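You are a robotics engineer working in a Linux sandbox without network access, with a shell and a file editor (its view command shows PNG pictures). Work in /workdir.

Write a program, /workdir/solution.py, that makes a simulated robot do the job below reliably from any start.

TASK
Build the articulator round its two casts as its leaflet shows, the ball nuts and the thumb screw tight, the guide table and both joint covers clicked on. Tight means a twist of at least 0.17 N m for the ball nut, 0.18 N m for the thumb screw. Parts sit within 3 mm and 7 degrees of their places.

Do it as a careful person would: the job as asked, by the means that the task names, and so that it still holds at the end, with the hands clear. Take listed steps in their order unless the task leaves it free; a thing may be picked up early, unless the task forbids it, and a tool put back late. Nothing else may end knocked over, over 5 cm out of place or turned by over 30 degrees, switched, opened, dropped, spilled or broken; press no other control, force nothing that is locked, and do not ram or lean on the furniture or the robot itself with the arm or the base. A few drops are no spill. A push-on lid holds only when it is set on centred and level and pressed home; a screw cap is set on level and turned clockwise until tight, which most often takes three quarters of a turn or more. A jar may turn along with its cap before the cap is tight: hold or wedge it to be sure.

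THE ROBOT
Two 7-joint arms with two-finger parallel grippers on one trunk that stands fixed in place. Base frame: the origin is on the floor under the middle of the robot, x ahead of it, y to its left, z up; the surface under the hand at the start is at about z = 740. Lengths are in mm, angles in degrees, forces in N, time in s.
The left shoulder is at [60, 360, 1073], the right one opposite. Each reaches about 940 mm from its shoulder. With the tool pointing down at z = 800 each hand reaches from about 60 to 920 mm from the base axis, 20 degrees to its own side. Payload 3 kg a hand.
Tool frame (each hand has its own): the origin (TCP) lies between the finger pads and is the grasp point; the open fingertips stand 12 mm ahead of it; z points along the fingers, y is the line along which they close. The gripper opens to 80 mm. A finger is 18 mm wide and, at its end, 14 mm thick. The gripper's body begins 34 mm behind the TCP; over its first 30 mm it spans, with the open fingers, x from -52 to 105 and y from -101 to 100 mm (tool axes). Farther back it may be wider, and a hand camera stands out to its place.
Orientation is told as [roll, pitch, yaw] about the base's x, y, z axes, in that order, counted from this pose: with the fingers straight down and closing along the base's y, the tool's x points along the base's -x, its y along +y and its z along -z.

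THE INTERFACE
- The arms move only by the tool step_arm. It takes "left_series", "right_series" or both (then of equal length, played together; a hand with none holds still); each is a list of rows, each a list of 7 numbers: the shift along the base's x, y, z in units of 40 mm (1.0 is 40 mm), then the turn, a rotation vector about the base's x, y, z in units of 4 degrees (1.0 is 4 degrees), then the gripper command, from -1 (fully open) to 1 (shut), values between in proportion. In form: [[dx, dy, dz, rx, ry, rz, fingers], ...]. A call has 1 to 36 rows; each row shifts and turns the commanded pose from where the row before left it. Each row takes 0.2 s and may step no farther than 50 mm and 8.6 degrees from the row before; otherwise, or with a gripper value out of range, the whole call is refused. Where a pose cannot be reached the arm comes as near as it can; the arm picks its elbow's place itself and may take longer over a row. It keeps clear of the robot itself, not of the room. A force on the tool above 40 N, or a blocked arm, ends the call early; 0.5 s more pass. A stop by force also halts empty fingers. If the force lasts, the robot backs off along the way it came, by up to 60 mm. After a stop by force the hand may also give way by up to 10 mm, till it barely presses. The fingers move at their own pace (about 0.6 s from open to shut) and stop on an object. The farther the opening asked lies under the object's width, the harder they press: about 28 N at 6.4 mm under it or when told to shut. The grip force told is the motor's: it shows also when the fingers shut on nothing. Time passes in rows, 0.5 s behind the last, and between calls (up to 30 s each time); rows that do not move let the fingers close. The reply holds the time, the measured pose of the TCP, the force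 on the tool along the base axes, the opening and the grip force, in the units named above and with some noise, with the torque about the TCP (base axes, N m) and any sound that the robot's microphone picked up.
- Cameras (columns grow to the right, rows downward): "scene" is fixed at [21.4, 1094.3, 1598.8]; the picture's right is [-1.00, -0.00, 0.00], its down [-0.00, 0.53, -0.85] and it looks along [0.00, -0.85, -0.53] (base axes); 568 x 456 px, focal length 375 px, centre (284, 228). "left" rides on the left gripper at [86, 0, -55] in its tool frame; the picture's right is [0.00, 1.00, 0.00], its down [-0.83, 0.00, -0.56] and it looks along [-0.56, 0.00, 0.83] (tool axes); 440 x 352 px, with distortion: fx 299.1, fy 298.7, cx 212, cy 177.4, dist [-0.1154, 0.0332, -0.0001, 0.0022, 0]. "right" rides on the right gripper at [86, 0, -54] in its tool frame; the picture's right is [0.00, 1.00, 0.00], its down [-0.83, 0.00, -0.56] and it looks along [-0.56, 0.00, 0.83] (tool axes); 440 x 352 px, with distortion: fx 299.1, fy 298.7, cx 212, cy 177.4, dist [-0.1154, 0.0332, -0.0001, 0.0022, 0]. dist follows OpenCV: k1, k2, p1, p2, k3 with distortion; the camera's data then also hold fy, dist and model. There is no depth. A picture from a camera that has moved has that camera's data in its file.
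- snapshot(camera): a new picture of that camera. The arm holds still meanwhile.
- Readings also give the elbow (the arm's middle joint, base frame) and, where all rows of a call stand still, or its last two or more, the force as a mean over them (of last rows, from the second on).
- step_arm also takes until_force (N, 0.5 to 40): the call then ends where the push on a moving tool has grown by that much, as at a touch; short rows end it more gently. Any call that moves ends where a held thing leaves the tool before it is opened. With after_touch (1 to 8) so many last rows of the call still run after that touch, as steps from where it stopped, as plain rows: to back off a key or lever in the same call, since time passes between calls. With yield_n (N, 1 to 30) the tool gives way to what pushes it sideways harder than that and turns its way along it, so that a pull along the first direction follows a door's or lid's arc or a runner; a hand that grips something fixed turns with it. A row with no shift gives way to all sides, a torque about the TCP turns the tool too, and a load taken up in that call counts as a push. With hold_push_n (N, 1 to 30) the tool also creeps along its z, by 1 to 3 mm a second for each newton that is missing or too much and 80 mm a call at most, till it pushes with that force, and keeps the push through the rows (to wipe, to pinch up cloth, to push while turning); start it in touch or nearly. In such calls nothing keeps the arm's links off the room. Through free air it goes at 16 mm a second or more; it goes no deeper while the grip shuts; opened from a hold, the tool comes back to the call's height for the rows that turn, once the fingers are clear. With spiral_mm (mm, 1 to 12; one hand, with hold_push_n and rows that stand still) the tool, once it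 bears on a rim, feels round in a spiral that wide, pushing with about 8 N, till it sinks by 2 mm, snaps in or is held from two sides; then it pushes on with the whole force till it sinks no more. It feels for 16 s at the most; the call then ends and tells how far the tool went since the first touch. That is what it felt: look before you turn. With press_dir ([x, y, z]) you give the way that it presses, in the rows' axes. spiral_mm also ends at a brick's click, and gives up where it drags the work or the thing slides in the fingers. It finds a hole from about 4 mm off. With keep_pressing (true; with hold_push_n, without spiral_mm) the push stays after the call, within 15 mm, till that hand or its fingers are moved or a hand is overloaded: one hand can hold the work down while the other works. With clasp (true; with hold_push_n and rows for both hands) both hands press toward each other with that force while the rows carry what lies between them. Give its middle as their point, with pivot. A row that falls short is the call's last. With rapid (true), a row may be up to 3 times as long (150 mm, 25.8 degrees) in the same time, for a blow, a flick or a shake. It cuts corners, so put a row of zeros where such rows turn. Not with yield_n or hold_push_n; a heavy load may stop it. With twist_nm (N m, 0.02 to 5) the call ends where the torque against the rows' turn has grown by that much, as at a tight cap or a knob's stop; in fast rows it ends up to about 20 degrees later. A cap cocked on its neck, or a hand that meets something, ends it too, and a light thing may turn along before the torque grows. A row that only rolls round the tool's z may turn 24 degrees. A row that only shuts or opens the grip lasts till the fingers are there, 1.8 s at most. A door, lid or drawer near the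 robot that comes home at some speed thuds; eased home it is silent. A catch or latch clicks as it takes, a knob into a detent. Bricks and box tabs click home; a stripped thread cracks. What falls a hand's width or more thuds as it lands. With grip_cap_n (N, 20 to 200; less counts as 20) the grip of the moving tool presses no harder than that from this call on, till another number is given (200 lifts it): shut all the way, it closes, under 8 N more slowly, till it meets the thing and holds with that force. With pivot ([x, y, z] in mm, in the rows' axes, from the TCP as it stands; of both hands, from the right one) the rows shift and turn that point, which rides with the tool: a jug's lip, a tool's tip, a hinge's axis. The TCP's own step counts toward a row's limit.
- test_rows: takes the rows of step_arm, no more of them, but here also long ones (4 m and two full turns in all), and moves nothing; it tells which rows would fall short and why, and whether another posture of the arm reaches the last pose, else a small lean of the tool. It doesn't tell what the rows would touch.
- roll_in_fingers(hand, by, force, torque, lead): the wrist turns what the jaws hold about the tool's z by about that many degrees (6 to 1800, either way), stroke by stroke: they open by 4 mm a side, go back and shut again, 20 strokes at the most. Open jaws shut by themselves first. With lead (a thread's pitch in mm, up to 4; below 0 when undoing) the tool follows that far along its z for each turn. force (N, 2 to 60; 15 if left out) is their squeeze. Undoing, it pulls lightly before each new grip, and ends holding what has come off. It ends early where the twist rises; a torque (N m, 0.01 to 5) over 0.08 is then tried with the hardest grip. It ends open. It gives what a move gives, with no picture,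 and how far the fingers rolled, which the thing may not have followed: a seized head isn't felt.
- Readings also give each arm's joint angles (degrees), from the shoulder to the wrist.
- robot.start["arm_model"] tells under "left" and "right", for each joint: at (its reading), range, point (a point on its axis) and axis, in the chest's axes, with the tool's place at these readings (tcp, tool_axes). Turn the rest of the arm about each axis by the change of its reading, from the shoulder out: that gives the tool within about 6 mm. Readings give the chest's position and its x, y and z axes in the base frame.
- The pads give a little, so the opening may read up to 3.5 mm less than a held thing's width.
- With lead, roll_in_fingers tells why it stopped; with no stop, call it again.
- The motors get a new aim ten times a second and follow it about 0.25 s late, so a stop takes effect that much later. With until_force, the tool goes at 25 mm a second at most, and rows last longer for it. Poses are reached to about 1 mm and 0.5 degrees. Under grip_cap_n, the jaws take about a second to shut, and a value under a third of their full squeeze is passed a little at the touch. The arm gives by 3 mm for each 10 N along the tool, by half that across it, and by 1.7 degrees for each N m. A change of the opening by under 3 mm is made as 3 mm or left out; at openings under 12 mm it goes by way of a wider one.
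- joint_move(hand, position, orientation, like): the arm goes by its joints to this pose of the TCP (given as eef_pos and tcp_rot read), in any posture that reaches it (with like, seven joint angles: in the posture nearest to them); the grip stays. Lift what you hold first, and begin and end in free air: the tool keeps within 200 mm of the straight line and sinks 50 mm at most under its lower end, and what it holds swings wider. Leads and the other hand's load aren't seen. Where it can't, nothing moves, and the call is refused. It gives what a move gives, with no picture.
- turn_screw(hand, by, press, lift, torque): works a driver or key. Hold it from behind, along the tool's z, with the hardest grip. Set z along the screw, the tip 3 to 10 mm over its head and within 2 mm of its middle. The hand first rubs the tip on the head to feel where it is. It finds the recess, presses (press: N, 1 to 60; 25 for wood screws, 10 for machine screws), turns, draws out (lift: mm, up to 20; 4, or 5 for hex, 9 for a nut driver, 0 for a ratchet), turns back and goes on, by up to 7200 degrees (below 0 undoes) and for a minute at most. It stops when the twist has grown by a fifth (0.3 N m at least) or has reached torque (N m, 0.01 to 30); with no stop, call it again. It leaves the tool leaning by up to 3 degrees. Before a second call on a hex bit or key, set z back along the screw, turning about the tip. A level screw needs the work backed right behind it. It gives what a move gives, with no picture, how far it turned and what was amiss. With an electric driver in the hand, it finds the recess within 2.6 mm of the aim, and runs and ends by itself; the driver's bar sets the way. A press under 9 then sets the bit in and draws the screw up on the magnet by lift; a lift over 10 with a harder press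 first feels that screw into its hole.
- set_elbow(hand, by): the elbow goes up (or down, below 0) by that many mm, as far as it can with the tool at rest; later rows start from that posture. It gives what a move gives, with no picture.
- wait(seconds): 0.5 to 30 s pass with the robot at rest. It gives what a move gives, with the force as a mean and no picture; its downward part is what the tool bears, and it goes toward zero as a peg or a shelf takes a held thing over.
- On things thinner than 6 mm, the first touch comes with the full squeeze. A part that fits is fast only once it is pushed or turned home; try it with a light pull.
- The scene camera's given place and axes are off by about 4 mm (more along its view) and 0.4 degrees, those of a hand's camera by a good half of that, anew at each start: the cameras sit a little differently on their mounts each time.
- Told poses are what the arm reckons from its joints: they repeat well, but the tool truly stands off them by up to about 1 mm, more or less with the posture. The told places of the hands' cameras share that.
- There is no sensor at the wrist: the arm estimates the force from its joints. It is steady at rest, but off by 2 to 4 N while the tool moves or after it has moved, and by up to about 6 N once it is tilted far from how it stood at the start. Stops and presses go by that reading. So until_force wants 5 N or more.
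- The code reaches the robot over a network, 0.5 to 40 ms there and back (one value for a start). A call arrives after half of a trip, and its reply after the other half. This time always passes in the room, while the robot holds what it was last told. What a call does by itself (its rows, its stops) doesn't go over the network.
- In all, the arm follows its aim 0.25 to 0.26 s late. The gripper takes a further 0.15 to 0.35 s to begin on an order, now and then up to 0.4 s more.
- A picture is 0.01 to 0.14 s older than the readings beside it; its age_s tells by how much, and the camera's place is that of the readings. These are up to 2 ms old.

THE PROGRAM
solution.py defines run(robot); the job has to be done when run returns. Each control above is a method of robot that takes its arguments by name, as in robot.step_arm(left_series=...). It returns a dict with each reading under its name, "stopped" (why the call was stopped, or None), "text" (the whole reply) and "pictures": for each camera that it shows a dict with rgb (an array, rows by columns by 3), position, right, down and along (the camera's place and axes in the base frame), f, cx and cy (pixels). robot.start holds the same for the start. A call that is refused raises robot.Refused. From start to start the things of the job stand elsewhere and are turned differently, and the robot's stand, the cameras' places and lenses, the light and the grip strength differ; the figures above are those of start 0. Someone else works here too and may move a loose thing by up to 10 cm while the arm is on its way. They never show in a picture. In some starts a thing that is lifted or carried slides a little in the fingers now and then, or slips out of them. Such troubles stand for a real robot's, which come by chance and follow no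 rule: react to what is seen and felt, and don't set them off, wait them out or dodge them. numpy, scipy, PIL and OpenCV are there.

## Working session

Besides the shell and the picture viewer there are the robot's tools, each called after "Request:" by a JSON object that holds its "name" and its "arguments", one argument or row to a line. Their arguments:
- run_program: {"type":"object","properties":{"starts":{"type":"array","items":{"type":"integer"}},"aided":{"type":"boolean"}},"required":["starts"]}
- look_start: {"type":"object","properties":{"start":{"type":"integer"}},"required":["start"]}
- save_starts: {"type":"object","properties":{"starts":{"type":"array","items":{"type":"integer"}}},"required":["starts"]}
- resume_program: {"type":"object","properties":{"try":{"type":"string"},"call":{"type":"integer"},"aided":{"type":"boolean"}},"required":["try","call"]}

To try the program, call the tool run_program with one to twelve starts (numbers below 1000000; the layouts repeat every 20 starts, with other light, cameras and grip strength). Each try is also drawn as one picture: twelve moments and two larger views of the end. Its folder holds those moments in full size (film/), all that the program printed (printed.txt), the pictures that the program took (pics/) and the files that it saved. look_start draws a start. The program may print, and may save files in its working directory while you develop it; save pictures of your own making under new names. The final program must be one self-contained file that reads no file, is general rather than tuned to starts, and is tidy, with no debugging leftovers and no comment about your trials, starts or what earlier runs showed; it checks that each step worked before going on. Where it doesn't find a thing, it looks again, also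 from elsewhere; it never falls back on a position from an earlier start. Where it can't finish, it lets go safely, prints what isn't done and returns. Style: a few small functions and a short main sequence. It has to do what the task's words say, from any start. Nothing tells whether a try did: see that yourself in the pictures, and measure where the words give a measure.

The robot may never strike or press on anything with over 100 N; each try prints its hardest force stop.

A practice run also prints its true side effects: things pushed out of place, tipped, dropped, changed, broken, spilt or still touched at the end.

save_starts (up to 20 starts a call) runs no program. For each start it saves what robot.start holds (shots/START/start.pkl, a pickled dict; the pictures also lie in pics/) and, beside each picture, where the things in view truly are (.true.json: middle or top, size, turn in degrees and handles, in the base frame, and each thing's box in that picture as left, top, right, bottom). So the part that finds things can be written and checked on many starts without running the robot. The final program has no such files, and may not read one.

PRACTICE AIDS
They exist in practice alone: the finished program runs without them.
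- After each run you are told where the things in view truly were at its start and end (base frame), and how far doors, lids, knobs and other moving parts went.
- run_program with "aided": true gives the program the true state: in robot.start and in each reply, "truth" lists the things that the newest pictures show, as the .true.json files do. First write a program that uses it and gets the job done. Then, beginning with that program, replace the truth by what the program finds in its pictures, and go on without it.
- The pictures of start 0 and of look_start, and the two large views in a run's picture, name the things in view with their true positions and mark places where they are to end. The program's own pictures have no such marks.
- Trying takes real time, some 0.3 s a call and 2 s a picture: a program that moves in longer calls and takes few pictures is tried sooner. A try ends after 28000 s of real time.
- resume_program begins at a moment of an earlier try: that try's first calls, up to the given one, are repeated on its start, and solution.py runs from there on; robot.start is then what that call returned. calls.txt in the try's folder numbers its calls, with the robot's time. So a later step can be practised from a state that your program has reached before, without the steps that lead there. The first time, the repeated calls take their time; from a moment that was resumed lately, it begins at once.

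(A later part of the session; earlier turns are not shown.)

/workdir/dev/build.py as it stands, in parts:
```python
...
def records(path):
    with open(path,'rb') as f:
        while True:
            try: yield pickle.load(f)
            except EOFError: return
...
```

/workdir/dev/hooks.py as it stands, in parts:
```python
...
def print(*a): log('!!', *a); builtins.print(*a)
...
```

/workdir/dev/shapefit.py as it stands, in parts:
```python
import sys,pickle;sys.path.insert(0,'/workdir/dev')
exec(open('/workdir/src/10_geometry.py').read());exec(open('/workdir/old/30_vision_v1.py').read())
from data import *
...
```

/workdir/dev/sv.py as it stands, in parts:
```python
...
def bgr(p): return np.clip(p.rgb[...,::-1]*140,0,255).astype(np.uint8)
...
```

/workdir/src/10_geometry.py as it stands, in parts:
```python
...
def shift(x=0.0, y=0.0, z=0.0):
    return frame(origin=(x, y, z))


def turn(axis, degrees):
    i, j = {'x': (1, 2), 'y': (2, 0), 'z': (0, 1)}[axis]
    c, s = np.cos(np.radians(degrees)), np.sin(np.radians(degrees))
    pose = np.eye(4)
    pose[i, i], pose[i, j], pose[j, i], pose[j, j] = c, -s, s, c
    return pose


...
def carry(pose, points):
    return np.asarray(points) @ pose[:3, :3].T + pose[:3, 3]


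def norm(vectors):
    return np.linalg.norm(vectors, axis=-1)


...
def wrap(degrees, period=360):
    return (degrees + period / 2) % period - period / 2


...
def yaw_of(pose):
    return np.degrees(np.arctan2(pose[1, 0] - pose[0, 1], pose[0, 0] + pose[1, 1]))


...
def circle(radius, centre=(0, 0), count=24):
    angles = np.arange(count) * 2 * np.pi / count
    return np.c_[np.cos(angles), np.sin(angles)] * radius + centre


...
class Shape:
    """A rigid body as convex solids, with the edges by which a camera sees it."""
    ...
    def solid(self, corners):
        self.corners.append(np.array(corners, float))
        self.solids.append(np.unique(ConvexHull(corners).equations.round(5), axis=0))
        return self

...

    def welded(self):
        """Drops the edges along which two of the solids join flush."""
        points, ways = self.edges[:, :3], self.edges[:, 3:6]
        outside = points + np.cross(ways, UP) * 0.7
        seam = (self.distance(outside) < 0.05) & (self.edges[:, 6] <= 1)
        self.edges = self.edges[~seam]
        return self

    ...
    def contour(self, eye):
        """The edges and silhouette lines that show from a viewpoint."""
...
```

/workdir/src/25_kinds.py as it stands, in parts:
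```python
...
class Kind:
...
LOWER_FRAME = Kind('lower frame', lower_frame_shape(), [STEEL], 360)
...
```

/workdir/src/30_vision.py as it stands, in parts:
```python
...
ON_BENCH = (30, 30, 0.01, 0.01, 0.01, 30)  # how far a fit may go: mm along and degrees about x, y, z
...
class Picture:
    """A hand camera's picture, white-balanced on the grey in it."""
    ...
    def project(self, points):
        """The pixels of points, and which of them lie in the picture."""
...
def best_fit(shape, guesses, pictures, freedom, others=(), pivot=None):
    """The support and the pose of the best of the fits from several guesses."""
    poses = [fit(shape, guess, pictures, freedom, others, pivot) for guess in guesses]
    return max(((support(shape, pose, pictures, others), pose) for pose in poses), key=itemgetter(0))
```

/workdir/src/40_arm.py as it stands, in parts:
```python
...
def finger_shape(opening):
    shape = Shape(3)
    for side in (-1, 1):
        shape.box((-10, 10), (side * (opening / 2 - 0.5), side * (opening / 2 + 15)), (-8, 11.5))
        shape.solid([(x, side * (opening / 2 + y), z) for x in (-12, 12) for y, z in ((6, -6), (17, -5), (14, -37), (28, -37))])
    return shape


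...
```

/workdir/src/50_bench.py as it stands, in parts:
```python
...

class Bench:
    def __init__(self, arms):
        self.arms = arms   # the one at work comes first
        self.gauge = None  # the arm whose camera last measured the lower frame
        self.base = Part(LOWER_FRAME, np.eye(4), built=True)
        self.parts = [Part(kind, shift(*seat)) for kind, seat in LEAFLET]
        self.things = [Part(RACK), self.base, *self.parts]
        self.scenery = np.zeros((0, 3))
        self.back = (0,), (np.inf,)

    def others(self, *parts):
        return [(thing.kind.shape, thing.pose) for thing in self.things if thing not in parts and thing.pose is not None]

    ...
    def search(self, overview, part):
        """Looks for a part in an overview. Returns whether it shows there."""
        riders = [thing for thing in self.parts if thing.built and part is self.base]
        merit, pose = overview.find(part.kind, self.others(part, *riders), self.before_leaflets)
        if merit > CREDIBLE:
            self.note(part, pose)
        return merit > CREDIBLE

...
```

```bash
cd /workdir && cat src/70_look.py src/75_carry.py src/77_fasten.py src/80_main.py; cat dev/hooks.py dev/build.py dev/sv.py
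```

```text
# ---------------------------------------------------------------- looking

SURVEY_ROWS = [(424, 970, 0, 24), (670, 980, 0, 14), (758, 975, 180, -20)]  # the tool's x, z, heading and pitch
SURVEY_COLUMNS = {'left': (290, 150, 10), 'right': (-440, -280, -130)}


def park(bench, arm):
    if apart(arm.aim, arm.rest)[0] > 20:
        arm.move(*route(arm, arm.rest, bench.obstacles(arm.held)))


def travel(bench, arm, goal):
    """Moves an arm over the things on the bench to a pose, once the other arm is out of its way."""
    park(bench, arm.other)
    bench.arms = [arm, arm.other]
    arm.move(*route(arm, goal, bench.obstacles(arm.held)))


def look_from(bench, arm, poses):
    pictures = []
    for pose in poses:
        travel(bench, arm, pose)
        pictures.append(arm.look())
    return pictures


def stations(arm):
    return [tool_pose((x, y, z), heading, (0, np.radians(pitch), 0))
            for row, (x, z, heading, pitch) in enumerate(SURVEY_ROWS) for y in SURVEY_COLUMNS[arm.side][::(-1) ** row]]


def survey(bench):
    """Looks over the whole bench with both hands."""
    pictures = []
    for arm in bench.arms:
        arm.opening = WIDE
        own = look_from(bench, arm, stations(arm))
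        arm.calibrate(own)
        pictures += own
    bench.chart(pictures)
    bench.gauge = None


def relocate(bench, part):
    """Looks for a part around where it was last, and then all over the bench."""
    if part.pose is not None:
        centre, pictures = part.centre[:2], []
        for arm in bench.arms:
            arm.opening = WIDE
            pictures += look_from(bench, arm, [pose for pose in stations(arm) if all(abs(pose[:2, 3] - centre) < (300, 170))])
        if pictures and bench.search(Overview(pictures, centre.round() - 176, centre.round() + 176), part):
            return
    survey(bench)


def inspect(bench, arm, pivot=(0, 0, 0)):
    """Measures the lower frame anew, which may have been turned about a pivot on it. Returns the two pictures."""
    base = bench.base
    top = max(thing.kind.shape.heights(thing.pose)[1] for thing in bench.things if thing.built)
    poses = [arm.in_reach(tool_pose((*base.pose[:2, 3], top + 88), heading - 20 * arm.sign)) for heading in (-50, 50)]
    pictures = look_from(bench, arm, sorted(poses, key=lambda pose: abs(arm.heading(pose) - arm.heading(arm.aim))))
    others = bench.others(base)
    guesses = [base.pose @ shift(*pivot) @ turn('z', -yaw) @ inv(shift(*pivot)) for yaw in range(0, 25 if any(pivot) else 1, 3)]
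    merit, pose = best_fit(base.kind.shape, guesses, pictures, ON_BENCH, others)
    if merit < 0.25:
        raise Setback('the lower frame is not where it stood', base)
    bench.note(base, pose)
    bench.gauge = arm
    return pictures


def recheck(bench, part, pictures):
    """Refines a loose part's pose from close by, and makes sure that it still lies there."""
    kind, others = part.kind, bench.others(part)
    pose = fit(kind.shape, part.pose, pictures, ON_BENCH, others)
    if len(pictures) > 1:
        pose = settle(kind.shape, pose, pictures, others)
    if credit(kind, pose, pictures[-1:], others) < 0.15 or norm(carry(pose, kind.shape.middle) - part.centre) > 7:
        raise Setback(f'the {kind.name} is not where it lay')
    part.pose = pose if kind.period else unspun(pose, part.pose)


def regard(arm, picture):
    """Checks how the held part sits in the fingers, and takes note if it has slid."""
    kind, tool = arm.held.kind, picture.tool
    expected = tool @ inv(arm.grip.tool)
    steady = support(kind.shape, fit(kind.shape, expected, [picture], (0.1, 0.1, 0.1, 0.1, 0.2, 0.2), pivot=tool), [picture])
    guesses = [tool @ turn('y', swing) @ shift(z=slide) @ inv(arm.grip.tool) for swing in (0, -8, 8) for slide in (0, 3)]
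    merit, seen = best_fit(kind.shape, guesses, [picture], IN_HAND, pivot=tool)
    if merit > 1.15 * steady + 0.04:
        arm.grip = replace(arm.grip, tool=inv(seen) @ tool)


# ---------------------------------------------------------------- taking and setting down

def pinch(arm, part, grip):
    """Shuts the fingers on a part, and takes note of how it sits between them."""
    if abs(arm.set_fingers(0, part.kind.squeeze) - grip.width + 1) > 3.5:
        arm.set_fingers(grip.width + 12)
        raise Setback('the fingers missed it')
    arm.held, arm.grip = part, grip


def note_grip(arm, pose):
    """Takes note of the held part's pose. The pads' grooves align a round part and partly centre it."""
    tool = inv(pose) @ arm.pose
    if not arm.held.kind.period:
        x, _, z = carry(inv(arm.grip.tool), tool[:3, 3])
        tool = arm.grip.tool @ shift(x * arm.grip.width / 50, 0, z)
    arm.grip = replace(arm.grip, tool=tool)


def close_in(arm, *goals):
    if arm.move(*goals, until_force=10) and apart(arm.pose, goals[-1])[0] > 1.5 and arm.move(goals[-1], until_force=10):
        raise Setback('the hand met something on its way')


def pick(bench, planner, arm, grip):
    part = planner.part
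    arm.opening = planner.room(part.pose @ grip.tool, grip.width)[1]
    pictures = look_from(bench, arm, [shift(z=65) @ part.pose @ grip.tool])
    recheck(bench, part, pictures)
    close_in(arm, shift(z=50) @ part.pose @ grip.tool, part.pose @ grip.tool)
    recheck(bench, part, pictures + [arm.look()])
    if apart(arm.pose, part.pose @ grip.tool)[0] > 1.2:
        arm.move(part.pose @ grip.tool)
    pinch(arm, part, grip)
    part.pose = fit(part.kind.shape, part.pose, [arm.look()], ON_BENCH, bench.others(part))
    note_grip(arm, part.pose)


def hand_over(bench, planner, giver):
    """Turns the held part over by passing it to the other hand."""
    receiver, part, shape = giver.other, giver.held, giver.held.kind.shape
    grip = need(planner.passing(giver.grip, receiver, giver), 'the other hand can get no hold of it')
    giving = meeting(giver, giver.grip, receiver, grip)[1]
    travel(bench, giver, beside_meeting(giver))
    giver.move(giving)
    regard(giver, giver.look())
    pose, fingers = giver.pose @ inv(giver.grip.tool), [(finger_shape(giver.grip.width), giver.pose)]
    receiver.opening = finger_room(pose @ grip.tool, grip.width, carry(giver.pose, hand_shape(giver.grip.width).skin))[1]
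    receiver.move(beside_meeting(receiver), pose @ grip.tool @ shift(z=-45))
    pictures = []
    for freedom in ((2, 2, 2, 0.01, 0.01, 0.01), (3, 3, 3, 0.5, 0.5, 0.5)):
        pictures.append(receiver.look())
        pose = fit(shape, pose, pictures, freedom, fingers, pivot=pose @ grip.tool)
        close_in(receiver, pose @ grip.tool)
    pinch(receiver, part, grip)
    note_grip(receiver, pose)
    giver.held = None
    giver.set_fingers(giver.grip.width + 14)
    giver.move(giver.aim @ shift(z=-70), beside_meeting(giver), stride=30)
    park(bench, giver)
    receiver.move(beside_meeting(receiver))
    return receiver


def fetch(bench, planner, arm, grip):
    """Picks the part up. Returns the arm that then holds it the right way up."""
    pick(bench, planner, arm, grip)
    return hand_over(bench, planner, arm) if planner.turns_over(grip) else arm


def set_down(bench, planner, arm, entry):
    """Carries the held part over its place and lowers it until it rests there."""
    part = arm.held
    place = need(planner.placing(arm, arm.grip), 'it cannot be set down from this grip')
    regard(arm, *look_from(bench, arm, [shift(z=entry + 12) @ place @ arm.grip.tool]))
    goal = place @ arm.grip.tool
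    arm.move(shift(z=entry + 3) @ goal, stride=4)
    for force in (8, 12):
        arm.move(shift(z=-5) @ goal, stride=2 if entry < 30 else 5, until_force=force)
        if arm.pose[2, 3] < goal[2, 3] + 2:
            break
    else:
        arm.follow([arm.aim] * 3, hold_push_n=9, spiral_mm=3)
        arm.move(shift(z=4) @ arm.aim)
        arm.reckon(afresh=True)
    if arm.pose[2, 3] > goal[2, 3] + 2.5:
        raise Setback('it does not go down into its place')
    part.pose, arm.held = place, None


def let_go(arm):
    """Takes the push off the hand, so that it doesn't drop when the fingers open, and draws it back."""
    arm.follow([shift(z=arm.pose[2, 3] - arm.aim[2, 3]) @ arm.aim])
    arm.held = None
    arm.set_fingers(max(arm.reading('grip_width') + 7, arm.opening))
    arm.move(arm.in_reach(shift(z=45) @ arm.aim), stride=15)


# ---------------------------------------------------------------- fastening

HALF_STROKE = 135
FREE_TURN, MOST_TURN = 1950, 3300  # degrees that a thread surely runs freely, and at most


def click_home(arm, snaps):
    """Presses the held part harder and harder until one more snap has been heard."""
    start = shift(z=arm.pose[2, 3] - arm.aim[2, 3]) @ arm.aim
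    for depth in np.arange(5, 21, 2):
        if arm.snaps == snaps and arm.reading('ft_force')[2] < 31:
            arm.follow([shift(z=-depth) @ start] * 2)
    if arm.snaps == snaps:
        raise Setback('it has not clicked')


class Thread:
    """Turns a pinched nut or screw down its thread of 1 mm pitch, while the hand's push keeps the work from turning along."""

    def __init__(self, arm, travel):
        self.arm, self.travel, self.turned = arm, travel, 0
        self.top = np.r_[arm.aim[:2, 3], arm.pose[2, 3]]
        self.twists = []

    @property
    def place(self):
        return self.top - UP * min(self.turned / 360, self.travel)

    @property
    def stroke_left(self):
        return self.arm.heading(self.arm.aim) - self.arm.middle(self.arm.aim) + HALF_STROKE

    @property
    def tight(self):
        """A single reading of the twist is off by about 0.1 N m, so several in a row must be high."""
        return any(sum(self.twists[-count:]) > count * twist for count, twist in ((2, 0.36), (3, 0.28), (4, 0.24), (6, 0.2)))

    def bear_down(self, depth):
        self.arm.follow([tool_pose(self.place - UP * depth, heading_of(self.arm.aim))])

    def roll(self, degrees, **options):
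        count = int(abs(degrees) / 23) + 1
        return self.arm.follow([self.arm.aim @ turn('z', degrees * (k + 1) / count) for k in range(count)], **options)

    def regrip(self):
        self.bear_down(0)
        self.arm.set_fingers(self.arm.grip.width + 11)
        self.bear_down(0)
        self.roll(self.stroke_left - 2 * HALF_STROKE)
        if abs(self.arm.set_fingers(0) - self.arm.grip.width + 1) > 3:
            raise Setback('the fingers lost it while screwing')

    def advance(self, degrees, depth, **options):
        slid = self.arm.pose[2, 3] < self.place[2] - 2
        if self.stroke_left < 5 or slid:
            self.regrip()
        if abs(self.place[2] - depth - self.arm.aim[2, 3]) > 0.5:
            self.bear_down(depth)
        before = self.stroke_left
        stopped = self.roll(min(degrees, before), **options)
        self.turned += before - self.stroke_left
        self.twists.append(self.arm.reading('torque')[2])
        return stopped

    def tighten(self, free_turn):
        """Long strokes while the thread runs freely, short steps toward its end or after a stroke has been stopped."""
        wary = 0
        while not self.tight:
            if self.turned > MOST_TURN:
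                raise Setback('it does not get tight')
            rising = self.twists[-1:] > [0.14]
            if self.turned < free_turn - 20 and not wary and not rising:
                wary = 3 * bool(self.advance(free_turn - self.turned, 5, twist_nm=0.3))
            else:
                self.advance(5 if rising else 10, 7)
                wary = max(wary - 1, 0)


# ---------------------------------------------------------------- the job

EASY = 8  # the cost up to which a way of taking a part is good enough


def put_aside(bench, part):
    planner = Planner(bench, part, aside=True)
    arm = fetch(bench, planner, *need(planner.taking(), 'no hand can get at it'))
    set_down(bench, planner, arm, 3)
    let_go(arm)


def boxed_in(bench, part):
    """Whether a part would be much harder to get at once the articulator has grown beside it."""
    if part.pose is None:
        return False
    later = Planner(bench, part, True, bench.obstacles_to_come(part)).taking()[0]
    return later > EASY and later > Planner(bench, part, True).taking()[0] + 4


def in_the_way(bench, part):
    """The loose parts that lie on a part, lean against it or leave the fingers no room beside it."""
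    touching = [other for other in bench.neighbours(part, 1.5) if other.kind.shape.radius < part.kind.shape.radius]
    cost = Planner(bench, part, True).taking()[0]
    if touching or cost < 2 * EASY:
        return touching
    return [other for other in bench.neighbours(part, 100) if other.kind is not PIN
            and Planner(bench, part, True, bench.obstacles(part, other)).taking()[0] < min(cost - EASY, 2 * EASY)][:1]


def build_in(bench, part):
    """Brings a part to its seat, fastens it, and looks whether it sits there."""
    kind, sitting = part.kind, bench.misfit(part)[0] < part.kind.proud + 2 and part.kind.proud
    if not sitting:
        for other in in_the_way(bench, part):
            persist(bench, put_aside, other)
        if not Planner(bench, part).taking()[1]:
            put_aside(bench, part)
    planner = Planner(bench, part)
    arm, grip = need(planner.taking(), 'no hand can get at it')
    placer = arm.other if planner.turns_over(grip) else arm
    if bench.gauge is not placer:
        inspect(bench, placer)
    snaps = placer.snaps
    fetch(bench, planner, arm, grip)
    if not sitting:
        set_down(bench, Planner(bench, part), placer, kind.entry - kind.proud)
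    placer.held = None
    if kind in THREADED:
        Thread(placer, bench.misfit(part)[0]).tighten(0 if sitting else FREE_TURN)
    if kind in CLICKED:
        click_home(placer, snaps)
    part.pose, part.built = bench.base.pose @ part.seat, True
    let_go(placer)
    verify(bench, part, inspect(bench, placer, part.seat[:3, 3] * (kind in THREADED)))


def verify(bench, part, pictures):
    kind, others = part.kind, bench.others(part)
    part.pose = settle(kind.shape, part.pose, pictures, others)
    distance, angle = bench.misfit(part)
    if not kind.proud and (distance > 2.7 or angle > 5 or credit(kind, part.pose, pictures, others) < 0.1):
        part.built = False
        raise Setback('it does not sit in its place')


def free_hands(bench):
    """After a setback: sets down what a hand still holds, opens the hands and lifts them."""
    for arm in sorted(bench.arms, key=lambda arm: bool(arm.held)):
        if apart(arm.aim, arm.rest)[0] < 20:
            continue
        part = arm.held
        try:
            if part and arm.set_fingers(0, part.kind.squeeze) > 2:
                set_down(bench, Planner(bench, part, aside=True), arm, 3)
        except Setback as setback:
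            print(f'Setting the {part.kind.name} down: {setback}.')
        if arm.held:
            part.pose = shift(*arm.pose[:2, 3]) @ resting(part.kind.shape, 0, 0)
        let_go(arm)


def persist(bench, step, part, tries=6):
    """Takes a step with a part. After a setback it looks for what went missing and tries again."""
    missing = None
    for _ in range(tries):
        try:
            for thing in (bench.base, part):
                if thing is missing or thing.pose is None:
                    relocate(bench, thing)
                if thing.pose is None:
                    raise Setback(f'the {thing.kind.name} is nowhere to be seen', thing)
            return part.built or step(bench, part)
        except Setback as setback:
            print(f'{part.kind.name.capitalize()}: {setback}.')
            missing, bench.gauge = setback.missing or part, None
            free_hands(bench)
    raise Setback(f'gave up on the {part.kind.name}')


def run(robot):
    left, right = Arm(robot, 'left'), Arm(robot, 'right')
    left.other, right.other = right, left
    bench = Bench([left, right])
    try:
        persist(bench, None, bench.base)
        for part in bench.parts:
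            if boxed_in(bench, part):
                persist(bench, put_aside, part)
        for part in bench.parts:
            persist(bench, build_in, part)
        park(bench, bench.arms[0])
    except Setback as setback:
        print(f'Stopped: {setback}.')
    undone = [part.kind.name for part in bench.parts if not part.built]
    print(f'Not done: {", ".join(undone)}.' if undone else 'The articulator is built.')


# ================================================================ DEV HOOKS (logging only)
import pickle, time, builtins, base64, zlib, traceback
np.set_printoptions(suppress=True, linewidth=250, precision=1)
TRUE = {'lower frame':'lower articulator frame','upper frame':'upper articulator frame','crossbar':'articulator crossbar','blue plate':'lower mounting plate','red plate':'upper mounting plate','lower cast':'mounted lower cast','upper cast':'mounted upper cast','wax bite':'wax bite record','guide table':'incisal guide table','pillar':'articulator pillar'}
class D: n = 0; t = 0; truth = []; pics = 0; last = {}; bench = None; tag = []; t0 = time.time(); known = {}
def log(*a):
    with open('log.txt', 'a') as f: builtins.print(f'[{D.n} {D.t:.0f}s p{D.pics}]', *a, file=f)
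def print(*a): log('!!', *a); builtins.print(*a)
def dump(name, x):
    with open(name, 'ab') as f: pickle.dump(x, f)
def fmt(P): return f'{P[:3,3]} yaw {yaw_of(P):.1f} tilt {tilt_of(P):.1f}'
def true_of(kind, pose):
    m = carry(pose, kind.shape.middle)
    t = min([t for t in D.truth if t['name'] == TRUE.get(kind.name, kind.name)], key=lambda t: norm(m - t['centre']), default=None)
    return '' if not t else f"TRUE d{t['centre']-m} yaw {wrap(t['yaw']-yaw_of(pose),kind.period) if kind.period else 0:.0f} tilt {t['tilt']}"
class Spy:
    def __init__(s, r): s.r, s.start, s.Refused = r, r.start, r.Refused
    def __getattr__(s, name):
        def f(**k):
            r = getattr(s.r, name)(**k); D.n += 1; D.t = r.get('time', D.t)
            if name == 'snapshot': D.truth = r.get('truth') or []
            else:
                extra = [l.split(';')[0] for l in r['text'].split('\n') if not l.startswith(('time', 'left_', 'right_', 'chest', 'right joints', 'left joints')) and 'as much as was asked' not in l]
                if extra: log('   #', *extra)
            return r
        return f
def hook(owner, name, after=None, before=None):
    old = owner[name] if isinstance(owner, dict) else getattr(owner, name)
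    def new(*a, **k):
        if before: before(*a, **k)
        D.tag.append(name)
        try: r = old(*a, **k)
        except Setback: 
            if name in ('recheck', 'verify', 'inspect', 'regard'): after(None, *a, **k)
            raise
        finally: D.tag.pop()
        D.last[name] = r
        if after: after(r, *a, **k)
        return r
    owner.__setitem__(name, new) if isinstance(owner, dict) else setattr(owner, name, new)
def state():
    b = D.bench
    return dict(n=D.n, poses=[t.pose for t in b.things], built=[t.built for t in b.things], gauge=b.gauge and b.gauge.side,
                arms=[dict(side=a.side, aim=a.aim, mount=a.mount, opening=a.opening, held=a.held and b.things.index(a.held), grip=a.grip and vars(a.grip)) for a in b.arms])
def looked(p, arm):
    dump('looks.pkl', dict(i=D.pics, data={k: v for k, v in p.data.items() if k != 'rgb'}, side=arm.side, tool=p.tool, w=float(arm.reading('grip_width')), tag='/'.join(D.tag[-2:]), part=D.last.get('part'), truth=D.truth, state=state())); D.pics += 1
def begun(bench, step, part, *a):
    D.bench = bench; D.last['part'] = bench.things.index(part)
    dump('checks.pkl', dict(state(), scenery=bench.scenery.astype(np.float32), back=bench.back)); log('====', step and part.kind.name, f'real {time.time()-D.t0:.0f}')
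G = globals()
hook(Arm, 'look', looked); hook(G, 'persist', None, begun)
for _n in ('credit', 'best_fit', 'support'): hook(G, _n)
for _n in ('relocate', 'put_aside', 'hand_over', 'free_hands'): hook(G, _n, None, lambda *a, n=_n: log(n))
hook(G, 'survey'); hook(Overview, 'find', lambda r, o, kind, *a: log('  find', kind.name, f'{r[0]:.2f}', r[0] and fmt(r[1])))
hook(G, 'pick', lambda r, b, pl, arm, grip: log('  picked w', arm.reading('grip_width'), arm.reading('gripper_force'), 'off', fmt(inv(grip.tool) @ arm.grip.tool)),
     lambda b, pl, arm, grip: log('  pick', arm.side, 'lean', grip.lean, 'at', grip.tool[:3, 3], 'room %.1f %d' % pl.room(pl.part.pose @ grip.tool, grip.width)))
hook(G, 'recheck', lambda r, b, part, P: log(f'  recheck{len(P)} c{D.last["credit"]:.2f}', fmt(part.pose), true_of(part.kind, part.pose)))
def regarded(r, arm, p):
    m, seen = D.last['best_fit']; d = step_between(np.eye(4), inv(p.tool) @ seen @ D.g.tool)
    log(f'  regard {m:.2f} was {support(arm.held.kind.shape, p.tool @ inv(D.g.tool), [p]):.2f} d', d[:3], np.degrees(d[3:]), 'ADOPTED' * (D.g is not arm.grip), 'w', arm.reading('grip_width'), true_of(arm.held.kind, p.tool @ inv(D.g.tool)))
hook(G, 'regard', regarded, lambda arm, p: setattr(D, 'g', arm.grip))
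hook(G, 'set_down', lambda r, b, pl, arm, e: log('  down', arm.pose[:3, 3] - (pl.part.pose @ arm.grip.tool)[:3, 3], 'F', arm.reading('ft_force')))
hook(G, 'inspect', lambda r, b, arm, *a: log(f'  frame {arm.side} {D.last["best_fit"][0]:.2f}', fmt(b.base.pose), true_of(LOWER_FRAME, b.base.pose)))
def verified(r, b, part, P):
    log(f'  verify c{credit(part.kind, part.pose, P, b.others(part)):.2f}', fmt(inv(b.base.pose @ part.seat) @ part.pose), true_of(part.kind, b.base.pose @ part.seat))
    T = {t['name']: t['yaw'] for t in D.truth}
    if T and part.kind in (UPPER_PLATE, NUT, UPPER_FRAME, SCREW, COVER): log('  stack yaws', [round(wrap(T[TRUE[k.name]] - yaw_of(b.base.pose), 180)) if TRUE[k.name] in T else None for k in (LOWER_PLATE, LOWER_CAST, WAX, UPPER_CAST, UPPER_PLATE)])
hook(G, 'verify', verified)
hook(G, 'click_home', lambda r, arm, s: log('  clicked F', arm.reading('ft_force')))
hook(Thread, 'advance', lambda r, t, *a, **k: D.turns.append(f'{t.turned:.0f}:{t.twists[-1]:.2f}' + 'S' * bool(r) + (f'(z{t.arm.pose[2,3]-t.place[2]:.1f} F{t.arm.reading("ft_force")[2]:.0f})' if len(D.turns) % 5 == 0 or t.tight else '')))
hook(Thread, 'regrip', lambda r, t: D.turns.append('R'))
hook(Thread, 'tighten', lambda r, *a: log('  thread', *D.turns), lambda *a: setattr(D, 'turns', []))
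_run = run
def run(robot):
    spy = Spy(robot)
    if RESUME:
        S = pickle.loads(zlib.decompress(base64.b64decode(RESUME))); D.n = S['n']
        robot.start.update(arm_model=S['arm_model'], pictures=S['pictures'])
        def restore(r, b, arms):
            b.scenery, b.back = S['scenery'].astype(float), S['back']; by = {a.side: a for a in arms}; b.arms = [by[a['side']] for a in S['arms']]; b.gauge = by.get(S['gauge'])
            for t, p, k in zip(b.things, S['poses'], S['built']): t.pose, t.built = p, k
            for a, s in zip(b.arms, S['arms']): a.aim, a.mount, a.opening = s['aim'], s['mount'], s['opening']
            b.parts = b.parts[:S['stop']] if S['stop'] else b.parts
        hook(Bench, '__init__', restore)
        if any(S['built'][2:]): G['boxed_in'] = lambda *a: False
    try: _run(spy)
    except Exception: print(traceback.format_exc()[-700:])
    log('end', f'real {time.time()-D.t0:.0f}')
"""build.py            dev build;  build.py final;  build.py RUN_DIR CALL [STOP]   dev build resuming at a checkpoint"""
import sys,glob,pickle,base64,zlib
def records(path):
    with open(path,'rb') as f:
        while True:
            try: yield pickle.load(f)
            except EOFError: return
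if __name__=='__main__':
    s=''.join(open(f).read() for f in sorted(glob.glob('/workdir/src/*.py'))); a=sys.argv[1:]; R=None
    if len(a)>1:
        S=[c for c in records(f'/workdir/runs/{a[0]}/checks.pkl') if c['n']==int(a[1])][0]; st=pickle.load(open('/workdir/shots/0/start.pkl','rb'))
        S.update(arm_model=st['arm_model'],pictures={h:{k:v for k,v in st['pictures'][h].items() if k!='rgb'} for h in ('left','right')},stop=int(a[2]) if a[2:] else 0)
        R=base64.b64encode(zlib.compress(pickle.dumps(S))).decode()
    if a!=['final']: s+=open('/workdir/dev/hooks.py').read()+f'RESUME = {R!r}\n'
    compile(s,'solution.py','exec'); exec(s,{'__name__':'builtins'}); open('/workdir/solution.py','w').write(s); print(len(s.split('\n')),'lines')
"""Loads the sources and the recorded surveys."""
import sys,glob,pickle,time;sys.path.insert(0,'/workdir/dev')
for _f in sorted(glob.glob('/workdir/src/*.py')): exec(compile(open(_f).read(),_f,'exec'))
import data
from sheet import sheet
np.set_printoptions(suppress=True,linewidth=200,precision=2)
NEW=[40,41,43,44,45,47,50,52,53,54,58,59]
def load(s):
    if s<20:
        C=pickle.load(open('/workdir/dev/calall.pkl','rb')); P=[p for p in data.survey(s) if p['tag']=='survey']
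        L=[dict(data=p,tool=frame(p['pose'][1],p['pose'][0]),mount=C[s,p['hand']][1],tag='survey '+p['hand']) for p in P]
    else: L=pickle.load(open(f'/workdir/runs/029_start{s}/log.pkl','rb'))
    out=[]
    for h in ('left','right'):
        M=[l for l in L if l['tag']=='survey '+h]; a=Arm.__new__(Arm); a.mount=M[0]['mount']
        Q=[Picture(l['data'],l['tool'],a.mount,finger_shape(80)) for l in M]; a.calibrate(Q); out+=Q
    return out
def truth(s): return data.truth(s%20)
def fmt(P): return f'{P[:3,3].round(1)} yaw {yaw_of(P):.0f} tilt {tilt_of(P):.0f}'
def bgr(p): return np.clip(p.rgb[...,::-1]*140,0,255).astype(np.uint8)
DY={'lower articulator frame':7.5,'upper articulator frame':6.5}
def tpose(t): return shift(t['centre'][0],t['centre'][1],t['foot_top_z'][0])@turn('z',t['yaw'])@shift(0,DY.get(t['name'],0),0)
```

```bash
cd /workdir && ls runs | tail -8 && ls runs/030_start16 && grep -n "thread" runs/030_start*/log.txt | cut -c1-1500
```

```text
029_start53
029_start54
029_start58
029_start59
030_start16
030_start24
030_start4
030_start6
calls.txt
checks.pkl
film
film.png
log.txt
looks.pkl
pics
printed.txt
solution.py
runs/030_start16/log.txt:121:[318 512s p88]   thread 129:0.07(z-0.7 F5) R 399:0.11 R 669:0.15 R 674:0.06 939:0.06 R 1209:0.18 R 1214:0.05 1479:0.10 R 1749:0.07 R 1950:0.05 1960:0.07 1970:0.03 1980:0.07 1990:0.12(z-0.8 F11) 2000:0.11 2010:0.04 2019:0.04 R 2029:0.06(z-0.7 F12) 2039:0.08 2049:0.03 2059:0.11 2069:0.08 2079:0.06(z-0.9 F12) 2089:0.14 2099:0.05 2109:-0.01 2119:0.12 2129:0.11(z-1.0 F9) 2139:0.01 2149:0.18 2154:0.21 2159:0.10 2169:0.29(z-1.3 F11) 2174:0.31 2179:0.41(z-1.4 F8)
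runs/030_start16/log.txt:132:[467 686s p94]   thread 138:0.16(z-0.0 F7) R 143:0.13 408:0.05 R 678:0.01(z-0.4 F6) R 948:0.14 R 1218:0.14 R 1488:0.15 R 1493:0.03 1758:0.03 R 1950:0.15 1955:0.18 1960:0.12 1970:0.12 1980:0.06(z-0.5 F11) 1990:0.10 2000:0.08 2010:0.00 2020:0.07 2028:0.06(z-0.9 F10) R 2038:-0.02 2048:0.03 2058:0.11 2068:0.01(z-1.3 F12) 2078:0.03 2088:0.03 2098:0.00 2108:0.10 2118:0.05(z-1.6 F11) 2128:0.12 2138:0.11 2148:0.20 2153:0.15 2158:0.10(z-1.9 F9) 2168:0.07 R 2178:-0.14 R 2188:0.12(z-2.3 F9) R 2198:0.12 R 2208:0.16 R 2213:0.14 R 2223:0.05 2233:0.22 2238:0.34(z-1.1 F10) 2243:0.38(z-1.2 F10)
runs/030_start16/log.txt:185:[711 1095s p150]   thread 133:0.13(z-0.1 F7) R 403:-0.06 R 673:0.18 R 678:0.18 683:0.13 943:0.06 R 1213:0.18(z-0.8 F6) R 1218:0.15 1223:0.14 1483:-0.01 R 1753:0.07 R 1950:0.11 1960:0.01 1970:0.20(z-0.5 F9) 1975:0.19 1980:0.21 1985:0.19 1990:0.19 1995:0.14(z-0.6 F10) 2005:0.07 2015:0.13 2023:0.14 R 2033:0.06(z-0.6 F12) 2043:0.07 2053:0.05 2063:0.12 2073:0.16 2078:0.09(z-0.5 F10) 2088:0.04 2098:0.01 2108:0.07 2118:0.08 2128:0.08(z-0.4 F11) 2138:0.11 2148:0.05 2158:0.03 2168:0.25 2173:0.27(z-0.4 F11) 2178:0.32 2183:0.32(z-0.4 F10)
runs/030_start4/log.txt:119:[326 538s p82]   thread 131:-0.07S(z-0.2 F0) R 141:-0.08 151:0.15 156:0.03 401:0.12(z-0.8 F5) R 671:-0.10 R 825:0.05S 835:0.04(z-0.6 F12) 845:-0.05 855:-0.15 928:0.06S 938:-0.12 R 948:0.02 958:-0.07 1208:0.06 R 1478:-0.08(z-0.6 F6) R 1748:-0.16 R 1950:0.07 1960:0.04(z-0.8 F13) 1970:0.08 1980:-0.02 1990:0.07 2000:-0.05 2010:-0.07(z-0.9 F10) 2018:-0.20 R 2028:-0.16 2038:0.04 2048:0.01(z-0.3 F11) 2058:0.00 2068:-0.11 2078:-0.01 2088:0.01 2098:-0.04(z-0.6 F11) 2108:0.08 2118:-0.05 2128:-0.09 2138:0.13 2148:-0.04(z-0.8 F12) 2158:0.07 2168:0.08 2178:-0.02 2188:0.07 2198:0.41(z-1.0 F10) 2203:0.10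 2213:0.10 2223:0.03 2233:0.14 2243:0.51(z-1.3 F9)
```

```bash
cd /workdir
grep -h "regard\|====\|  down" runs/030_start16/log.txt | cut -c1-170; grep -h "frame " runs/030_start16/log.txt | tail -9 | cut -c1-150
```

```text
[0 0s p0] ==== None real 0
[38 56s p18] ==== blue plate real 118
[73 144s p34]   regard 0.60 was 0.59 d [ 0.3 -0.1 -0.2] [ 0. -0. -0.]  w 57.0 TRUE d[0.3 0.4 0.4] yaw -0 tilt 0
[75 148s p34]   down [ 0.9  0.5 -0.4] F [-0.7 -0.6 -1.1]
[82 158s p36] ==== guide table real 175
[90 170s p40]   regard 0.45 was 0.37 d [-0.8 -0.   0.6] [ 0.   1.9 -0. ]  w 28.6 TRUE d[ 0.5  0.4 -0.1] yaw 0 tilt 0
[92 174s p40]   down [0.6 0.2 0.3] F [ 1.3 -0.7 -3. ]
[102 187s p42] ==== lower cast real 196
[110 201s p46]   regard 0.62 was 0.61 d [-0.3  0.1  0.5] [ 0.   0.2 -0. ]  w 58.3 TRUE d[-0.1 -0.4 -0.3] yaw 1 tilt 0
[112 205s p46]   down [0.1 0.3 0. ] F [ 0.7 -0.1 -2.1]
[119 215s p48] ==== wax bite real 218
[127 229s p52]   regard 0.69 was 0.67 d [-0.1 -0.1  0.4] [0.  0.2 0. ]  w 16.3 TRUE d[0.9 0.1 0.2] yaw -0 tilt 0
[129 233s p52]   down [ 0.1  0.7 -0.2] F [0.1 0.8 0.3]
[136 243s p54] ==== upper cast real 241
[144 257s p58]   regard 0.44 was 0.38 d [ 0.6 -0.1 -0.8] [0.  0.6 0. ]  w 55.4 TRUE d[ 0.9 -0.5  0.2] yaw -0 tilt 0
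[146 262s p58]   down [-0.  -0.9 -0.7] F [ 1.6  0.9 -2.1]
[153 272s p60] ==== red plate real 267
[161 286s p64]   regard 0.68 was 0.65 d [ 0.2 -0.  -0.4] [0. 1. 0.]  w 56.8 TRUE d[ 0.7 -0.8 -0.1] yaw -0 tilt 0
[163 290s p64]   down [-0.4 -0.4 -0.1] F [ 0.   0.1 -1.4]
[170 300s p66] ==== pillar real 293
[178 313s p70]   regard 0.59 was 0.42 d [ 3.2 -0.5 -2. ] [ 0. -2.  0.]  w 17.2 TRUE d[ 0.7 -0.1  0. ] yaw 0 tilt 1
[180 320s p70]   down [ 0.1 -0.1 -0.4] F [ 1.3  0.7 -0.9]
[187 329s p72] ==== pillar real 320
[195 342s p76]   regard 0.58 was 0.52 d [ 1.4  0.2 -0.8] [-0. -1. -0.]  w 17.4 TRUE d[-0.4  0.5 -0.6] yaw 0 tilt 1
[197 348s p76]   down [ 0.2 -0.3 -0.1] F [-0.2 -0.3 -1.1]
[204 358s p78] ==== crossbar real 349
[212 375s p82]   regard 0.64 was 0.56 d [ 0.1 -0.1  0.1] [ 0.  -0.8 -0. ]  w 21.8 TRUE d[-0.   1.3 -0.2] yaw -0 tilt 0
[214 380s p82]   down [ 0.1 -0.5 -0.2] F [-0.6 -0.6 -2.3]
[221 390s p84] ==== ball nut real 382
[229 403s p88]   regard 0.60 was 0.56 d [-0.2  0.   0. ] [-0.  -1.2  0. ]  w 23.5 TRUE d[ 0.1 -0.1  0.8] yaw 0 tilt 0
[231 407s p88]   down [-0.  0.  0.] F [-0.7 -1.4 -2. ]
[325 522s p90] ==== ball nut real 692
[333 535s p94]   regard 0.58 was 0.56 d [ 0.7 -0.2 -1. ] [-0.   4.2  0. ]  w 24.2 TRUE d[-0.2 -0.3  0.4] yaw 0 tilt 0
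[336 540s p94]   down [ 0.3 -0.2  0.6] F [1.2 0.8 0.1]
[474 697s p96] ==== upper frame real 1128
[482 708s p100]   regard 0.52 was 0.45 d [0.3 0.2 0.3] [ 0.  -0.5  0. ]  w 42.0 TRUE d[-0.3  0.2  0.7] yaw 0 tilt 0
[484 713s p100]   down [ 0.4 -0.5 -0. ] F [-1.7  0.7 -3.2]
[491 723s p102] ==== incisal pin real 1153
[499 735s p106]   regard 0.52 was 0.32 d [ 1.4 -0.2 -0.2] [  0.  -12.5   0. ] ADOPTED w 14.3 TRUE d[ 0.6 -0.2 -0.4] yaw 0 tilt 1
[501 742s p106]   down [ 0.4  0.2 -4.5] F [-0.1 -2.8 -2.6]
[574 886s p138]   regard 0.64 was 0.58 d [ 0.7 -0.1  2.8] [ 0.  -4.7  0. ]  w 4.8 TRUE d[ 0.3  0.3 -0.4] yaw 0 tilt 45
[586 912s p141]   regard 0.64 was 0.47 d [ 1.5  0.1 -0.5] [-0.  -1.3 -0. ]  w 14.1 TRUE d[ 0.5  0.2 -0.4] yaw 0 tilt 0
[588 918s p141]   down [ 0.4 -0.8  1.4] F [-0.6  0.1  1.7]
[595 928s p143] ==== thumb screw real 1347
[605 952s p147]   regard 0.46 was 0.44 d [ 1.  -0.1 -0.8] [ 0.  -1.5  0. ]  w 4.8 TRUE d[-0.2 -0.5  0.4] yaw 0 tilt 90
[617 981s p150]   regard 0.60 was 0.56 d [-1.3 -0.1  0.9] [ 0.  -1.5 -0. ]  w 26.4 TRUE d[-0.5 -0.2 -1.1] yaw 0 tilt 0
[619 986s p150]   down [1.1 0.1 0.4] F [-0.3 -0.2  1.3]
[718 1105s p152] ==== joint cover real 1818
[726 1120s p156]   regard 0.55 was 0.51 d [-0.5 -0.1 -0.2] [0.  2.1 0. ]  w 24.0 TRUE d[-0.3  0.4 -0.2] yaw 0 tilt 0
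[728 1124s p156]   down [ 0.1 -0.5  0. ] F [-2.  -0.3  0.7]
[739 1137s p158] ==== joint cover real 1864
[752 1164s p164]   regard 0.54 was 0.42 d [-1.2 -0.   0.3] [-0.   1.1 -0. ]  w 24.2 TRUE d[ -1.  110.7 -15.7] yaw 0 tilt 0
[754 1168s p164]   down [ 0.8  0.7 -0.6] F [-1.  -0.8 -0.5]
[491 723s p102]   frame right 0.65 [ 614.4 -164.3  740. ] yaw -90.1 tilt 0.0 TRUE d[-0.1  0.3  0. ] yaw 0 tilt 0
[508 752s p108]   frame right 0.59 [ 614.2 -164.5  740. ] yaw -90.3 tilt 0.0 TRUE d[0.1 0.5 0. ] yaw 0 tilt 0
[560 833s p132]   find lower frame 0.14 [713.2 262.6 740. ] yaw -93.2 tilt 0.0
[564 863s p134]   frame left 0.62 [ 615.1 -164.4  740. ] yaw -90.1 tilt 0.0 TRUE d[-0.8  0.4  0. ] yaw 0 tilt 0
[595 928s p143]   frame left 0.60 [ 614.8 -164.8  740. ] yaw -90.0 tilt 0.0 TRUE d[-0.5  0.8  0. ] yaw 0 tilt 0
[718 1105s p152]   frame left 0.56 [ 614.8 -164.7  740. ] yaw -90.0 tilt 0.0 TRUE d[-0.5  0.7  0. ] yaw -0 tilt 0
[739 1137s p158]   frame left 0.57 [ 614.9 -165.   740. ] yaw -90.1 tilt 0.0 TRUE d[-0.6  1.   0. ] yaw 0 tilt 0
[744 1151s p160]   frame right 0.53 [ 614.7 -164.7  740. ] yaw -90.3 tilt 0.0 TRUE d[-0.4  0.7  0. ] yaw 0 tilt 0
[765 1181s p166]   frame right 0.55 [ 614.5 -164.8  740. ] yaw -90.2 tilt 0.0 TRUE d[-0.2 -0.3  0. ] yaw 0 tilt 0
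```

```bash
cd /workdir && mkdir -p old/src_v4 && cp src/*.py old/src_v4/ && cat > dev/rec.py <<'E'
"""Loads the looks of a dev run."""
exec(open('/workdir/dev/sv.py').read())
from build import records
from PIL import Image
TRUE = {'lower frame':'lower articulator frame','upper frame':'upper articulator frame','crossbar':'articulator crossbar','blue plate':'lower mounting plate','red plate':'upper mounting plate','lower cast':'mounted lower cast','upper cast':'mounted upper cast','wax bite':'wax bite record','guide table':'incisal guide table','pillar':'articulator pillar'}
def looks(run):
    L=list(records(f'/workdir/runs/{run}/looks.pkl'))
    F=[f for f in sorted(glob.glob(f'/workdir/runs/{run}/pics/*.png')) if not f.split('/')[-1].startswith('000_')]
    assert len(F)>=len(L),(len(F),len(L))
    for l,f in zip(L,F[-len(L):]): l['file']=f; assert l['side'] in f
    return L
def picture(l):
    a=[a for a in l['state']['arms'] if a['side']==l['side']][0]
    return Picture(dict(l['data'],rgb=np.array(Image.open(l['file']).convert('RGB'))),l['tool'],a['mount'],finger_shape(l['w']))
def world(l):
    b=Bench([])
    for t,p,k in zip(b.things,l['state']['poses'],l['state']['built']): t.pose,t.built=p,k
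    return b
def true_thing(l,kind,pose):
    m=carry(pose,kind.shape.middle)
    return min([t for t in l['truth'] if t['name']==TRUE.get(kind.name,kind.name)],key=lambda t:norm(m-t['centre']),default=None)
def true_of(l,kind,pose):
    t=true_thing(l,kind,pose); m=carry(pose,kind.shape.middle)
    return '' if not t else f"TRUE d{(t['centre']-m).round(1)} yaw {wrap(t['yaw']-yaw_of(pose),kind.period) if kind.period else 0:.1f} tilt {t['tilt']}"
def draw(p,items,scale=2):
    im=cv2.resize(bgr(p),None,fx=scale,fy=scale,interpolation=cv2.INTER_CUBIC)
    for shape,pose,col in items:
        for q in p.project(carry(pose,p.contour(shape,pose)[:,:3]))[0]: cv2.circle(im,tuple(((q+.5)*scale-.5).round().astype(int)),1,col,-1)
    return im
E
python3 - <<'E'
import re
p='/workdir/src/10_geometry.py'; s=open(p).read()
s=s.replace('''    def welded(self):''','''    def join(self, other, offset):
        for corners in other.corners:
            self.solid(corners + offset)
        self.edges = np.r_[self.edges, other.edges + np.r_[offset, 0, 0, 0, 0]]
        self.flanks = np.r_[self.flanks, other.flanks + np.r_[offset, 0, 0]]
        return self

    def welded(self):''')
open(p,'w').write(s)
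p='/workdir/src/50_bench.py'; s=open(p).read()
s=s.replace('''class Bench:''','''@lru_cache(maxsize=4)
def assembled(parts):
    """The parts in their seats, as one thing."""
    shape = Shape()
    for part in parts:
        shape.join(part.kind.shape, part.seat[:3, 3])
    return Kind('articulator', shape, [colour for part in parts for colour in part.kind.colours], 360)


class Bench:''')
s=s.replace('''    def others(self, *parts):''','''    @property
    def built(self):
        return tuple(thing for thing in self.things if thing.built)

    def others(self, *parts):''')
open(p,'w').write(s)
E
ls runs/030_start4/pics | head -5; ls runs/030_start4/pics | wc -l
cat > dev/t_insp.py <<'E'
exec(open('/workdir/dev/rec.py').read())
for run in sys.argv[1:]:
    L=looks(run); I=[l for l in L if 'inspect' in l['tag']]
    for a,c in zip(I[::2],I[1::2]):
        b=world(c); P=[picture(a),picture(c)]; t0=time.time()
        m0,p0=best_fit(LOWER_FRAME.shape,[b.base.pose],P,ON_BENCH,b.others(b.base)); t1=time.time()
        S=assembled(b.built).shape; t1=time.time()
        m1,p1=best_fit(S,[b.base.pose],P,ON_BENCH,b.others(*b.built)); t2=time.time()
        m2=max(best_fit(S,[b.base.pose@g],P,ON_BENCH,b.others(*b.built))[0] for g in (shift(12,0),shift(0,12),turn('z',12)))
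        print(c['i'],len(b.built),f'{m0:.2f}',true_of(c,LOWER_FRAME,p0),f'| {m1:.2f}',true_of(c,LOWER_FRAME,p1),f'false {m2:.2f} {t2-t1:.1f}s')
E
OMP_NUM_THREADS=1 python3 dev/t_insp.py 030_start16 030_start4
```

```text
000_left.json
000_left.png
000_right.json
000_right.png
000_scene.json
414
19 1 0.68 TRUE d[-0.2  0.5  0. ] yaw -0.1 tilt 0 | 0.68 TRUE d[-0.2  0.5  0. ] yaw -0.1 tilt 0 false 0.25 0.1s
29 1 0.71 TRUE d[0.3 0.2 0. ] yaw -0.1 tilt 0 | 0.71 TRUE d[0.3 0.2 0. ] yaw -0.1 tilt 0 false 0.24 0.1s
35 2 0.70 TRUE d[-0.1  0.4  0. ] yaw -0.1 tilt 0 | 0.72 TRUE d[-0.1  0.4  0. ] yaw -0.1 tilt 0 false 0.29 0.1s
41 3 0.67 TRUE d[-0.7  0.2  0. ] yaw -0.2 tilt 0 | 0.68 TRUE d[-0.6  0.2  0. ] yaw -0.2 tilt 0 false 0.27 0.1s
47 4 0.68 TRUE d[-0.3  0.3  0. ] yaw -0.1 tilt 0 | 0.65 TRUE d[-0.2  0.2  0. ] yaw -0.1 tilt 0 false 0.25 0.1s
53 5 0.66 TRUE d[-0.8  0.3  0. ] yaw -0.2 tilt 0 | 0.62 TRUE d[-0.5 -0.   0. ] yaw -0.3 tilt 0 false 0.29 0.1s
59 6 0.67 TRUE d[-0.6  0.2  0. ] yaw -0.2 tilt 0 | 0.56 TRUE d[-0.6  0.4  0. ] yaw -0.2 tilt 0 false 0.34 0.2s
65 7 0.68 TRUE d[-0.3  0.4  0. ] yaw -0.2 tilt 0 | 0.61 TRUE d[-0.1  0.6  0. ] yaw -0.1 tilt 0 false 0.37 0.2s
71 8 0.67 TRUE d[-0.5  0.5  0. ] yaw -0.2 tilt 0 | 0.61 TRUE d[-0.3  0.7  0. ] yaw -0.1 tilt 0 false 0.37 0.2s
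77 9 0.69 TRUE d[-0.7  0.4  0. ] yaw -0.2 tilt 0 | 0.62 TRUE d[-0.4  0.6  0. ] yaw -0.1 tilt 0 false 0.36 0.3s
83 10 0.67 TRUE d[-0.5  0.3  0. ] yaw -0.2 tilt 0 | 0.61 TRUE d[-0.3  0.6  0. ] yaw -0.2 tilt 0 false 0.33 0.3s
89 11 0.68 TRUE d[ 0.1 -0.3  0. ] yaw 0.3 tilt 0 | 0.65 TRUE d[ 0.4 -0.1  0. ] yaw 0.4 tilt 0 false 0.33 0.3s
95 12 0.69 TRUE d[0.  0.3 0. ] yaw 0.2 tilt 0 | 0.63 TRUE d[0.1 0.6 0. ] yaw 0.2 tilt 0 false 0.22 0.3s
101 13 0.65 TRUE d[-0.1  0.3  0. ] yaw 0.1 tilt 0 | 0.59 TRUE d[0.2 0.5 0. ] yaw 0.2 tilt 0 false 0.25 0.4s
107 14 0.59 TRUE d[0.1 0.5 0. ] yaw 0.3 tilt 0 | 0.57 TRUE d[0.2 0.2 0. ] yaw 0.3 tilt 0 false 0.26 0.4s
133 13 0.62 TRUE d[-0.8  0.4  0. ] yaw 0.1 tilt 0 | 0.59 TRUE d[-0.5  0.1  0. ] yaw 0.1 tilt 0 false 0.26 0.4s
142 14 0.60 TRUE d[-0.5  0.8  0. ] yaw 0.0 tilt 0 | 0.58 TRUE d[-0.9  0.9 -0. ] yaw -0.3 tilt 0 false 0.27 0.4s
151 15 0.56 TRUE d[-0.5  0.7  0. ] yaw -0.0 tilt 0 | 0.60 TRUE d[-0.9  0.4  0. ] yaw 0.1 tilt 0 false 0.25 0.4s
157 16 0.57 TRUE d[-0.6  1.   0. ] yaw 0.1 tilt 0 | 0.58 TRUE d[-0.8  0.8  0. ] yaw -0.1 tilt 0 false 0.25 0.5s
159 16 0.53 TRUE d[-0.4  0.7  0. ] yaw 0.3 tilt 0 | 0.57 TRUE d[-0.2  0.6  0. ] yaw 0.1 tilt 0 false 0.23 0.4s
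165 17 0.55 TRUE d[-0.2 -0.3  0. ] yaw 0.2 tilt 0 | 0.57 TRUE d[-0.3 -0.2  0. ] yaw 0.0 tilt 0 false 0.23 0.5s
19 1 0.63 TRUE d[ 0.5 -0.  -0. ] yaw 0.0 tilt 0 | 0.63 TRUE d[ 0.5 -0.  -0. ] yaw 0.0 tilt 0 false 0.23 0.1s
25 2 0.64 TRUE d[-0.   0.5 -0. ] yaw 0.0 tilt 0 | 0.67 TRUE d[-0.1  0.4 -0. ] yaw 0.1 tilt 0 false 0.29 0.1s
27 2 0.63 TRUE d[-0.7  0.1 -0. ] yaw 0.2 tilt 0 | 0.64 TRUE d[-0.9  0.1 -0. ] yaw 0.2 tilt 0 false 0.27 0.1s
33 3 0.56 TRUE d[-0.   0.6 -0. ] yaw -0.1 tilt 0 | 0.56 TRUE d[-0.1  0.4 -0. ] yaw 0.0 tilt 0 false 0.24 0.1s
39 4 0.57 TRUE d[-0.2  0.3 -0. ] yaw -0.0 tilt 0 | 0.56 TRUE d[-0.2  0.2 -0. ] yaw -0.0 tilt 0 false 0.25 0.1s
45 5 0.56 TRUE d[-0.1  0.5 -0. ] yaw -0.1 tilt 0 | 0.50 TRUE d[-0.   0.5 -0. ] yaw -0.0 tilt 0 false 0.24 0.2s
47 5 0.61 TRUE d[ 0.9  0.4 -0. ] yaw -0.2 tilt 0 | 0.54 TRUE d[ 0.8  0.5 -0. ] yaw -0.0 tilt 0 false 0.26 0.2s
53 6 0.57 TRUE d[ 1.   0.7 -0. ] yaw -0.1 tilt 0 | 0.55 TRUE d[ 1.1  0.8 -0. ] yaw -0.0 tilt 0 false 0.34 0.2s
59 7 0.62 TRUE d[ 0.8  0.1 -0. ] yaw -0.2 tilt 0 | 0.63 TRUE d[ 0.8  0.3 -0. ] yaw -0.0 tilt 0 false 0.37 0.3s
65 8 0.57 TRUE d[ 0.8  0.1 -0. ] yaw -0.2 tilt 0 | 0.61 TRUE d[ 0.6  0.4 -0. ] yaw 0.1 tilt 0 false 0.36 0.3s
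71 9 0.53 TRUE d[ 0.6 -0.2 -0. ] yaw -0.3 tilt 0 | 0.57 TRUE d[ 0.8  0.3 -0. ] yaw 0.2 tilt 0 false 0.33 0.3s
77 10 0.33 TRUE d[ 0.4 -2.3 -0. ] yaw 1.7 tilt 0 | 0.37 TRUE d[ 0.1 -1.9 -0. ] yaw 1.7 tilt 0 false 0.23 0.3s
83 11 0.09 TRUE d[-16.7  56.1  -0. ] yaw -38.0 tilt 0 | 0.17 TRUE d[-16.4  55.7  -0. ] yaw -38.3 tilt 0 false 0.12 0.3s
109 11 0.29 TRUE d[-118.2 -409.8   -0. ] yaw 138.9 tilt 0 | 0.12 TRUE d[-117.7 -409.6   -0. ] yaw 138.7 tilt 0 false 0.12 0.3s
```

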